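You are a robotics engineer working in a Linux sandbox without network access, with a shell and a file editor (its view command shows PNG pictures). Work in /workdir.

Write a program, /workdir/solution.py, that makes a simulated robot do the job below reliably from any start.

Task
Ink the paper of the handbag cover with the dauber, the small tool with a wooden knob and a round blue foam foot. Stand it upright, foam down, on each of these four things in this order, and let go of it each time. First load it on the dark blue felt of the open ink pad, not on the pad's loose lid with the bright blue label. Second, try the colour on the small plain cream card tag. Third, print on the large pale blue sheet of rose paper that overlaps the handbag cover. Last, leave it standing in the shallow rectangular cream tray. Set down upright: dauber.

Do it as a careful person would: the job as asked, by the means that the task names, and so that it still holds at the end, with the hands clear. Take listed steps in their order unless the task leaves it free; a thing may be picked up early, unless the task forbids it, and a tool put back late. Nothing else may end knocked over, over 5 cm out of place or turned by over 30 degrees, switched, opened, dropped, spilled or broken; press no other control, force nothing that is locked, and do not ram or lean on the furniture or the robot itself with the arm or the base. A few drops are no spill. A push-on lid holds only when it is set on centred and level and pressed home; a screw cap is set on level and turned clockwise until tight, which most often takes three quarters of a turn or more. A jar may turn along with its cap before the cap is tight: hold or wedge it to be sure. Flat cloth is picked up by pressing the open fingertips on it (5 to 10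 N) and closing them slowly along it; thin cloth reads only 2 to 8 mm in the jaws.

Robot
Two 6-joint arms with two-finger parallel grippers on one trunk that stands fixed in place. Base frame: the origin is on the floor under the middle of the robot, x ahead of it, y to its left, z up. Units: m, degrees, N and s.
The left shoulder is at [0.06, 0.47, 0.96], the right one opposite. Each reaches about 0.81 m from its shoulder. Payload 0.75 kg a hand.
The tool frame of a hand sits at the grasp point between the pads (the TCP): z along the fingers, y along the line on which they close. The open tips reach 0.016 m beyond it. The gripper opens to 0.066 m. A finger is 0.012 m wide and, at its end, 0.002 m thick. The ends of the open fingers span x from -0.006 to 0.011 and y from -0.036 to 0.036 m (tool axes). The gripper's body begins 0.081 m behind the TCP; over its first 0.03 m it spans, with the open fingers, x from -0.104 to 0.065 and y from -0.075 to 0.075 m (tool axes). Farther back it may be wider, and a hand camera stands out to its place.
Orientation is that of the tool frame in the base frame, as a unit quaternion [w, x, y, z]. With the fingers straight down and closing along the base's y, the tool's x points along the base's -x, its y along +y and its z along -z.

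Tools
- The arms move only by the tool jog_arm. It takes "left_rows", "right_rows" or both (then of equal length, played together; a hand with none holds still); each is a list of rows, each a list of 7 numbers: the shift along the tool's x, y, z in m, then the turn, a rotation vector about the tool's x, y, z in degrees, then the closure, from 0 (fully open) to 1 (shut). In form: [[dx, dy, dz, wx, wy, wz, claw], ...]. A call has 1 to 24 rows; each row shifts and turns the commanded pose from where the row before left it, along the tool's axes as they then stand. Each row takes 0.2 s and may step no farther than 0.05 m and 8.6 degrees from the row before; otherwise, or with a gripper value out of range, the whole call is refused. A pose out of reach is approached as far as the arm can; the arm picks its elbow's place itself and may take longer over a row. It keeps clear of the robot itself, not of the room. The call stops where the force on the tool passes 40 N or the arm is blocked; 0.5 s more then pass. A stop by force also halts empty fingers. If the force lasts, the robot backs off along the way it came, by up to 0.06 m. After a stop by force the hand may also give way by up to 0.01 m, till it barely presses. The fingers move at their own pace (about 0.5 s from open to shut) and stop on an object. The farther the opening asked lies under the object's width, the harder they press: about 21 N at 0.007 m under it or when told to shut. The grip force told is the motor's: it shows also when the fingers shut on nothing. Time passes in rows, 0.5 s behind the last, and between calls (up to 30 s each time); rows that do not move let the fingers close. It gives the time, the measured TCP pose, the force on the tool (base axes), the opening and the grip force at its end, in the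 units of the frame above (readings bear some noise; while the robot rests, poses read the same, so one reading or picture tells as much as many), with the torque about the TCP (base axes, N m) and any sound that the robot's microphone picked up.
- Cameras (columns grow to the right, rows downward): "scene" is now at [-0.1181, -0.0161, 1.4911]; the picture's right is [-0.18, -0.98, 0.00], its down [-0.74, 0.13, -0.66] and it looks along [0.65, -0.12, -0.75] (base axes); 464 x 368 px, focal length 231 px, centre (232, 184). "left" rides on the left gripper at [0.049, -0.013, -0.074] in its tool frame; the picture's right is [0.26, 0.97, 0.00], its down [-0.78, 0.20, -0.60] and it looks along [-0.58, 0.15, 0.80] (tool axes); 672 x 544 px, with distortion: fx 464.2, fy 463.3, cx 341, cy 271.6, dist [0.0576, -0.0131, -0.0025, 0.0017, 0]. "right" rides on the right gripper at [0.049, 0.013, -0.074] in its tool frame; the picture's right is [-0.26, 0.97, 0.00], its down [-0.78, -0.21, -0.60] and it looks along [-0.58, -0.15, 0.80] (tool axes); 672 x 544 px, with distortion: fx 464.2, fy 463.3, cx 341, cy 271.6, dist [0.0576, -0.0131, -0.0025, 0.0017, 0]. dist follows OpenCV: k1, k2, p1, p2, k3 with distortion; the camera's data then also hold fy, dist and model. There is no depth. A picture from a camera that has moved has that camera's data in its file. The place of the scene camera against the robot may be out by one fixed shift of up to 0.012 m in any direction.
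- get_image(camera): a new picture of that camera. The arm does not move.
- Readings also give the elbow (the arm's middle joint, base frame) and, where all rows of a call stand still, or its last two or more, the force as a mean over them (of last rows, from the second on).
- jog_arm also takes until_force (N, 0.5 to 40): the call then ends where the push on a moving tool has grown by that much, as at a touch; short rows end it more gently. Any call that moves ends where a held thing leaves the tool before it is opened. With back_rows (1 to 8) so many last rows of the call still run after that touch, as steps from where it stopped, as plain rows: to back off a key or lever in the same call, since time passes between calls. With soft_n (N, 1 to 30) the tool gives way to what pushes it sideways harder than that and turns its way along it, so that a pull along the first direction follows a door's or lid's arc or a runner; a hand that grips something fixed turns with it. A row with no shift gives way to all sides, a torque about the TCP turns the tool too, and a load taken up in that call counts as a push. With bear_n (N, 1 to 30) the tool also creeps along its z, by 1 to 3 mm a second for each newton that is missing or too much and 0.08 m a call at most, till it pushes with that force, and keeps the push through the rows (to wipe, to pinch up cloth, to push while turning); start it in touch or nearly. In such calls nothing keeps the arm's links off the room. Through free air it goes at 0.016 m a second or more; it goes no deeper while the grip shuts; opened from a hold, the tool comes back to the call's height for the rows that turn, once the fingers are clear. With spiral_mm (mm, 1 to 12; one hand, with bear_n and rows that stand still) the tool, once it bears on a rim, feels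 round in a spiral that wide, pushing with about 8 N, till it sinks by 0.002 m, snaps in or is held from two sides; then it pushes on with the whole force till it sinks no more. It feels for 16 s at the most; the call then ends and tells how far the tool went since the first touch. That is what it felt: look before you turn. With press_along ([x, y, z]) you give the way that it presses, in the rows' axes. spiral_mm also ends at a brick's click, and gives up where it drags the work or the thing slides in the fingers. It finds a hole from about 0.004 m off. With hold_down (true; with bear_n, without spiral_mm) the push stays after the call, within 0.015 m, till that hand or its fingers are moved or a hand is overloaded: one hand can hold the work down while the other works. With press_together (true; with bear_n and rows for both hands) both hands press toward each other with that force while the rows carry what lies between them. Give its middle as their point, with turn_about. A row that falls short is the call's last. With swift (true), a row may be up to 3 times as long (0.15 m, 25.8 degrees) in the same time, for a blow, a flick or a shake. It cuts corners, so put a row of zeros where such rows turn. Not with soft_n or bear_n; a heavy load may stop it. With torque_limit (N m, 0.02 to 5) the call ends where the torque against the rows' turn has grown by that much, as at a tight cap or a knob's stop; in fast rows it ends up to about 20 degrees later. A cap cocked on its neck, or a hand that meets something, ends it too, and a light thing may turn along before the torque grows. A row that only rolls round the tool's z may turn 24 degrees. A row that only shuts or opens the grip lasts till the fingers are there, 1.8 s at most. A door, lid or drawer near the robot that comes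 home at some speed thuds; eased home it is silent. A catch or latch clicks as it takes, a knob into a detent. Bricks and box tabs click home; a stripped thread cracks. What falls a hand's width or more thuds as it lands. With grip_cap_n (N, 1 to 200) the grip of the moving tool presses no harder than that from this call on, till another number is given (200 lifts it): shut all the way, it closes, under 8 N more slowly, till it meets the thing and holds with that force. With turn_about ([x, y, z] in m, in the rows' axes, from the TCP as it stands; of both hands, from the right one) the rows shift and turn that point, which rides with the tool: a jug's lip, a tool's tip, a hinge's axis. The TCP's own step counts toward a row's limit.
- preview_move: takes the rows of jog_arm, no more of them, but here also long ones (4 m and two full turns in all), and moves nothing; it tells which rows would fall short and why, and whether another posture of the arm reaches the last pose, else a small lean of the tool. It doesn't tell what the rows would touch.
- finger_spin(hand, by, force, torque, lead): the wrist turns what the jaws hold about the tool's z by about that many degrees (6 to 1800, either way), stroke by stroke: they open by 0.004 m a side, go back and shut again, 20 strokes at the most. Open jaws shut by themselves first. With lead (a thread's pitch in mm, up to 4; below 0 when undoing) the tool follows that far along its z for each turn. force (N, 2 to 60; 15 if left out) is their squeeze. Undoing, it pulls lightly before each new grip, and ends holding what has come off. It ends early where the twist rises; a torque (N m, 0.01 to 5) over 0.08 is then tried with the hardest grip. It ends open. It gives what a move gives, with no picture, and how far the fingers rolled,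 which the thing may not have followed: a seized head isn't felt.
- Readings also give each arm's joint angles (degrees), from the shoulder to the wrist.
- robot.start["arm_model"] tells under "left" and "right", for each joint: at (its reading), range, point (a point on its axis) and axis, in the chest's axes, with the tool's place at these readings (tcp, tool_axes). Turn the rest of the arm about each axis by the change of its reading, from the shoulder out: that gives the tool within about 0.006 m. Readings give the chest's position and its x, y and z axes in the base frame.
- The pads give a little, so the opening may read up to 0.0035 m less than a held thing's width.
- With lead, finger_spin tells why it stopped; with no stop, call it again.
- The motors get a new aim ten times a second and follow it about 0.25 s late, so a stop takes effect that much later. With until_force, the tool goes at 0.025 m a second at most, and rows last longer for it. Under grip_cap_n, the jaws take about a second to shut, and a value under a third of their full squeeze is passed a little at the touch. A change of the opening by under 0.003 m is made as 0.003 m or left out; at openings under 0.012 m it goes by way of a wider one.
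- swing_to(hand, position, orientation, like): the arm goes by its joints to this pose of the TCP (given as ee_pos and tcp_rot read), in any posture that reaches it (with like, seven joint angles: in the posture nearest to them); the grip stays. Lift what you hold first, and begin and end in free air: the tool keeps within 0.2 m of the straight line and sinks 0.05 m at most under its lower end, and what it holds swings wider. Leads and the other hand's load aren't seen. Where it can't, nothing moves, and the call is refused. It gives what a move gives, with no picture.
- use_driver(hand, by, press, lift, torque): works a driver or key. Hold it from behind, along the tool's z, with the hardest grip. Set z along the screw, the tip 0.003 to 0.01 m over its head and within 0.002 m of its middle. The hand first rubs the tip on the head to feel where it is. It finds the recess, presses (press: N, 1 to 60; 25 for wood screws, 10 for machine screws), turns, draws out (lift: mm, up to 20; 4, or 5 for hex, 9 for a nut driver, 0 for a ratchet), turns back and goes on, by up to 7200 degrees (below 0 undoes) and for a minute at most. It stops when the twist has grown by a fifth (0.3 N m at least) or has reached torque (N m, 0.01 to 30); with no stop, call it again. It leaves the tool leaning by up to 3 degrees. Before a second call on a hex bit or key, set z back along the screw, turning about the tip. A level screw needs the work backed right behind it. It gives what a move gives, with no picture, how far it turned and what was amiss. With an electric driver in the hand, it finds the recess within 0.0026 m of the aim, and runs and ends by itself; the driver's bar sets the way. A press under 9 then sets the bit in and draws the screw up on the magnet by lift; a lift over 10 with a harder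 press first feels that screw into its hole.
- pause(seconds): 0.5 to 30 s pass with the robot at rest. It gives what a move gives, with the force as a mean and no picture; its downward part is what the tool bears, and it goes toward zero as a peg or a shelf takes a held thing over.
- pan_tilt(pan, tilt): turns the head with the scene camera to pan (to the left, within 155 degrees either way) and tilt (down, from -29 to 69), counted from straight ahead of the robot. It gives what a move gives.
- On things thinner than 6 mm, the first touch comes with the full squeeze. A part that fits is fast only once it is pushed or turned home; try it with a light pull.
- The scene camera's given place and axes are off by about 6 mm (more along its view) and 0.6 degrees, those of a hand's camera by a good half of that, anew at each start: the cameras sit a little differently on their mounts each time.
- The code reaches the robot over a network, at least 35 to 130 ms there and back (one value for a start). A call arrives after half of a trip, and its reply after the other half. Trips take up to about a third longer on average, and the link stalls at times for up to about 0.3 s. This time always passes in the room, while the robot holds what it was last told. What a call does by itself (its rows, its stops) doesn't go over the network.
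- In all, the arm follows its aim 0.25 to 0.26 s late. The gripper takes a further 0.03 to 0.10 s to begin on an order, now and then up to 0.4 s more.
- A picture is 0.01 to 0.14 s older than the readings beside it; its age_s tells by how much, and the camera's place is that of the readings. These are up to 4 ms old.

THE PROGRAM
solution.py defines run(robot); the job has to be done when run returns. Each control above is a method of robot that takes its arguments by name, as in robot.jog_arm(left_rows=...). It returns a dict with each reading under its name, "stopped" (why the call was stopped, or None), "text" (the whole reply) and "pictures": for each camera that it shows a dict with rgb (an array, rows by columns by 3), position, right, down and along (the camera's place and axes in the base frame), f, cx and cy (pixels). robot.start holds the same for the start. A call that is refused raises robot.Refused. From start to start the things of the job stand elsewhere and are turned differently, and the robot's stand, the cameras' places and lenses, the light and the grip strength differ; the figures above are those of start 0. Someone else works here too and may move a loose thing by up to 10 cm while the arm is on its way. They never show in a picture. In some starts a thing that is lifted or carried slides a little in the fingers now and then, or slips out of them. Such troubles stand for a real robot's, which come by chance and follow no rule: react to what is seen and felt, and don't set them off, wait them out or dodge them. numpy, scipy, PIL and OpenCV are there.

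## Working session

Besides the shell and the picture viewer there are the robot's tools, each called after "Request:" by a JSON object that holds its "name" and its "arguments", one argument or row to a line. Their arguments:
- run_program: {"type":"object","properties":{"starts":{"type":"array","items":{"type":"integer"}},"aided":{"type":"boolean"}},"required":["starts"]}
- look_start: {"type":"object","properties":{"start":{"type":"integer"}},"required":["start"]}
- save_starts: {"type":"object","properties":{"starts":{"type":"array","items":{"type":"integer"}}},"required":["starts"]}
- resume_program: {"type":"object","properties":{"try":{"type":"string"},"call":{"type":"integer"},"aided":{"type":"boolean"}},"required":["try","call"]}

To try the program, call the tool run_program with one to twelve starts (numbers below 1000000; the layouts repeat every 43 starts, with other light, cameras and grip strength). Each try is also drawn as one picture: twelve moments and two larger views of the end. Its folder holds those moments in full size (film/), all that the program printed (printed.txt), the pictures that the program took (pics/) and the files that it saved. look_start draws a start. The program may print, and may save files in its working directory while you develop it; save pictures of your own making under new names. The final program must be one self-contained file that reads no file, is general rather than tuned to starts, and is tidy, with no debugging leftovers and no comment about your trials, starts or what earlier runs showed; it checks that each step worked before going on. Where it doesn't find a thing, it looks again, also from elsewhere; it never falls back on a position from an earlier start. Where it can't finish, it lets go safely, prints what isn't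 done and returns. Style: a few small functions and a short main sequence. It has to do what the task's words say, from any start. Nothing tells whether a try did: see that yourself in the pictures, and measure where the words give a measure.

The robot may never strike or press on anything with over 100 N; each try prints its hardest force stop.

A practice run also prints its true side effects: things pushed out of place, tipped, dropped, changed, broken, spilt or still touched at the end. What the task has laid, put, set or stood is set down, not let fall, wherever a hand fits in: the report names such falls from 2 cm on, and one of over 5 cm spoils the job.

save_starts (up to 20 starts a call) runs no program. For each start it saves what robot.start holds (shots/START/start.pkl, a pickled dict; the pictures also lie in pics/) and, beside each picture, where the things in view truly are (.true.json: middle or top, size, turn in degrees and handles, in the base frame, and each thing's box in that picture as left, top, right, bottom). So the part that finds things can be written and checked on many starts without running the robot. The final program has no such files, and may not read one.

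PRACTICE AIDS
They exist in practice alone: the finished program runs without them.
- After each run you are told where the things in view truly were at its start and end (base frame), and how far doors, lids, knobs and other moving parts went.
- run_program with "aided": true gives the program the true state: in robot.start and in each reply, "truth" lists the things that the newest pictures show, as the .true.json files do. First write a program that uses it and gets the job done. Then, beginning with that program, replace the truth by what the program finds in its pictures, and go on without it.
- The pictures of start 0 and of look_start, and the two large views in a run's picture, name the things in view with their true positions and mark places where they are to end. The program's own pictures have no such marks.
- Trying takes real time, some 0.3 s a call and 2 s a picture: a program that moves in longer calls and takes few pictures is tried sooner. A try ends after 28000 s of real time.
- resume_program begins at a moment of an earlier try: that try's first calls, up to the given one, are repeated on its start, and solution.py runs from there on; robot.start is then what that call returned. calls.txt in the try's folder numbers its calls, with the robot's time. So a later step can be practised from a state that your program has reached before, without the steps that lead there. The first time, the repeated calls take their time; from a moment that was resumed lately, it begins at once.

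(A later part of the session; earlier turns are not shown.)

View /workdir/tmp/a.png

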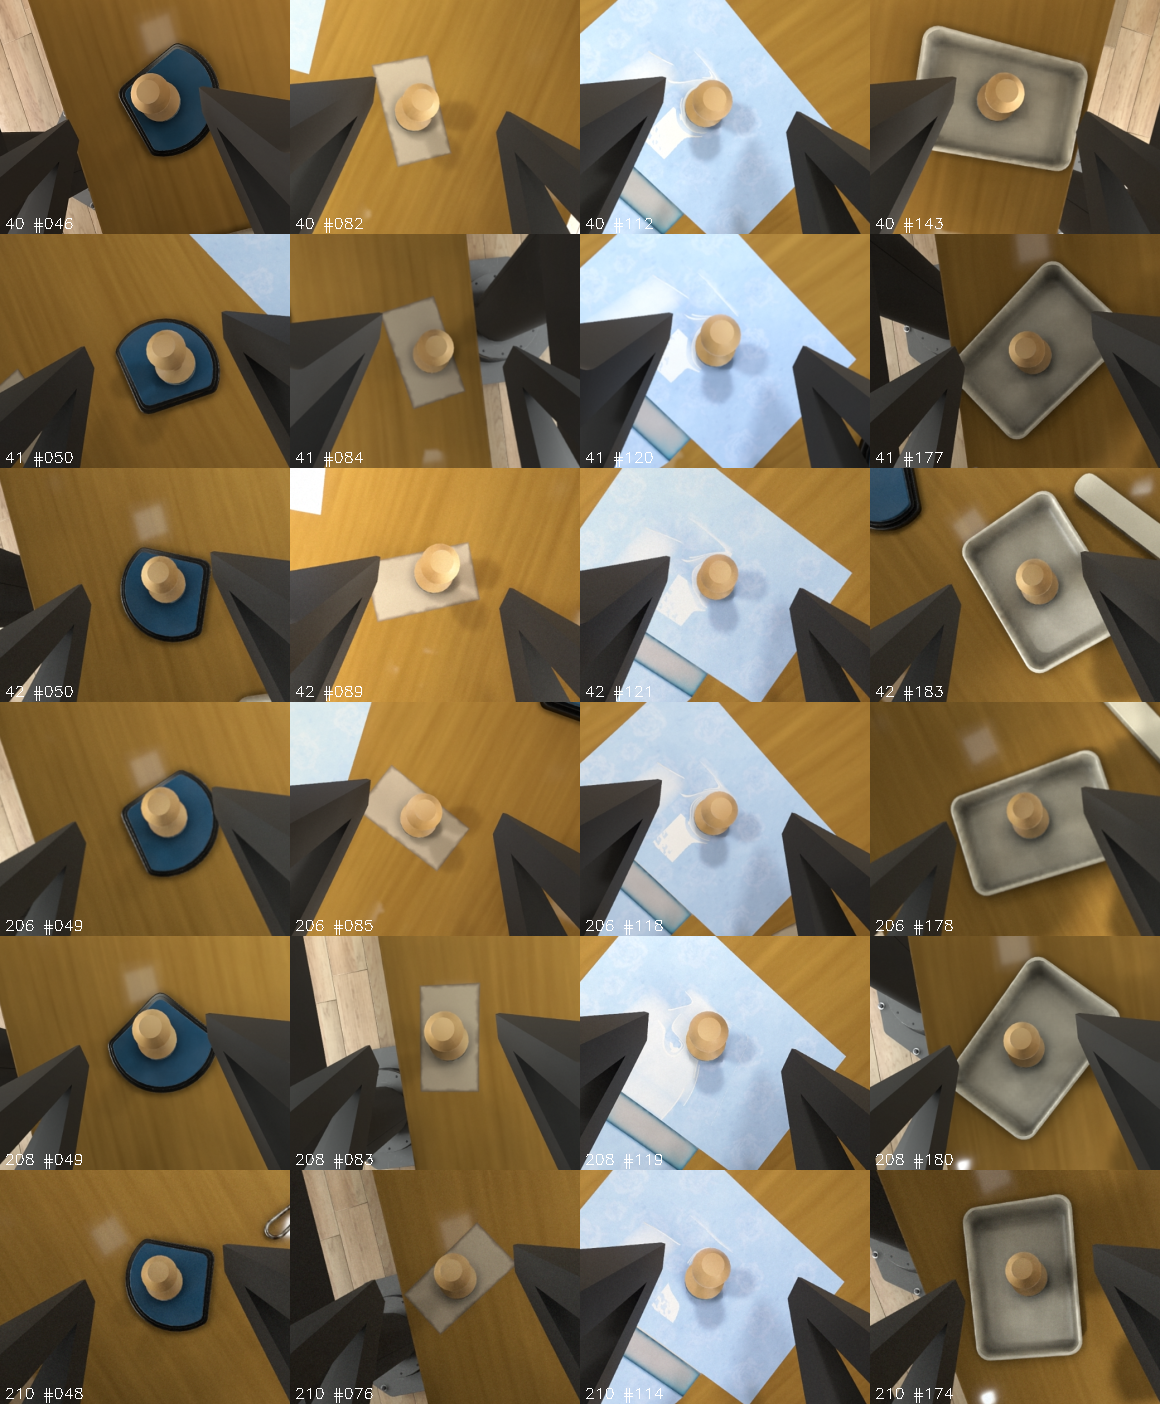

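View /workdir/tmp/b.png

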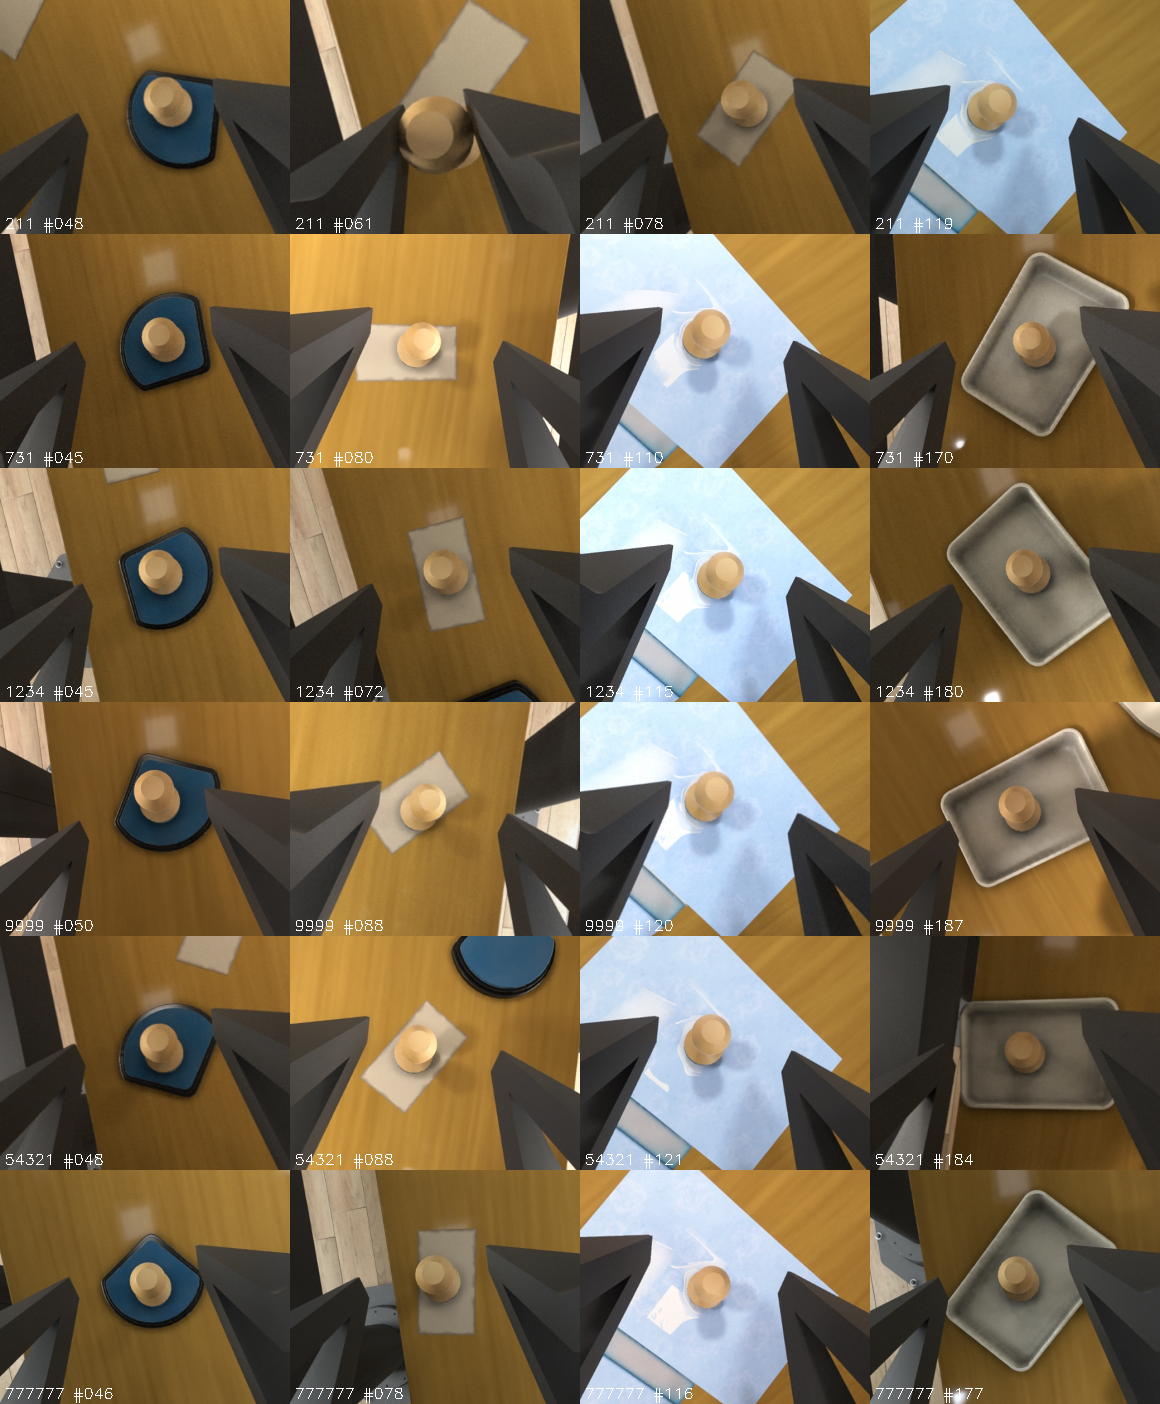

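```bash
cd /workdir; cmp solution.py runs/020_start777777/solution.py && echo "tested file"; grep -nE "open\(|truth|pickle|imread|imwrite|sleep" solution.py; grep -n "print(" solution.py; for d in runs/020_*; do echo -n "$d later scene pictures: "; ls $d/pics/*_scene.png | grep -vE "/0(0|1)[0-9]_" | wc -l; done
```

```text
tested file
631:                print(f"On the way to the {name}: {trouble}")
648:    print(f"Not done: standing the dauber on the {', '.join(todo)}" if todo else "Done")
runs/020_start1234 later scene pictures: 1
runs/020_start206 later scene pictures: 1
runs/020_start208 later scene pictures: 1
runs/020_start210 later scene pictures: 1
runs/020_start211 later scene pictures: 1
runs/020_start40 later scene pictures: 0
runs/020_start41 later scene pictures: 1
runs/020_start42 later scene pictures: 1
runs/020_start54321 later scene pictures: 1
runs/020_start731 later scene pictures: 1
runs/020_start777777 later scene pictures: 1
runs/020_start9999 later scene pictures: 1
```

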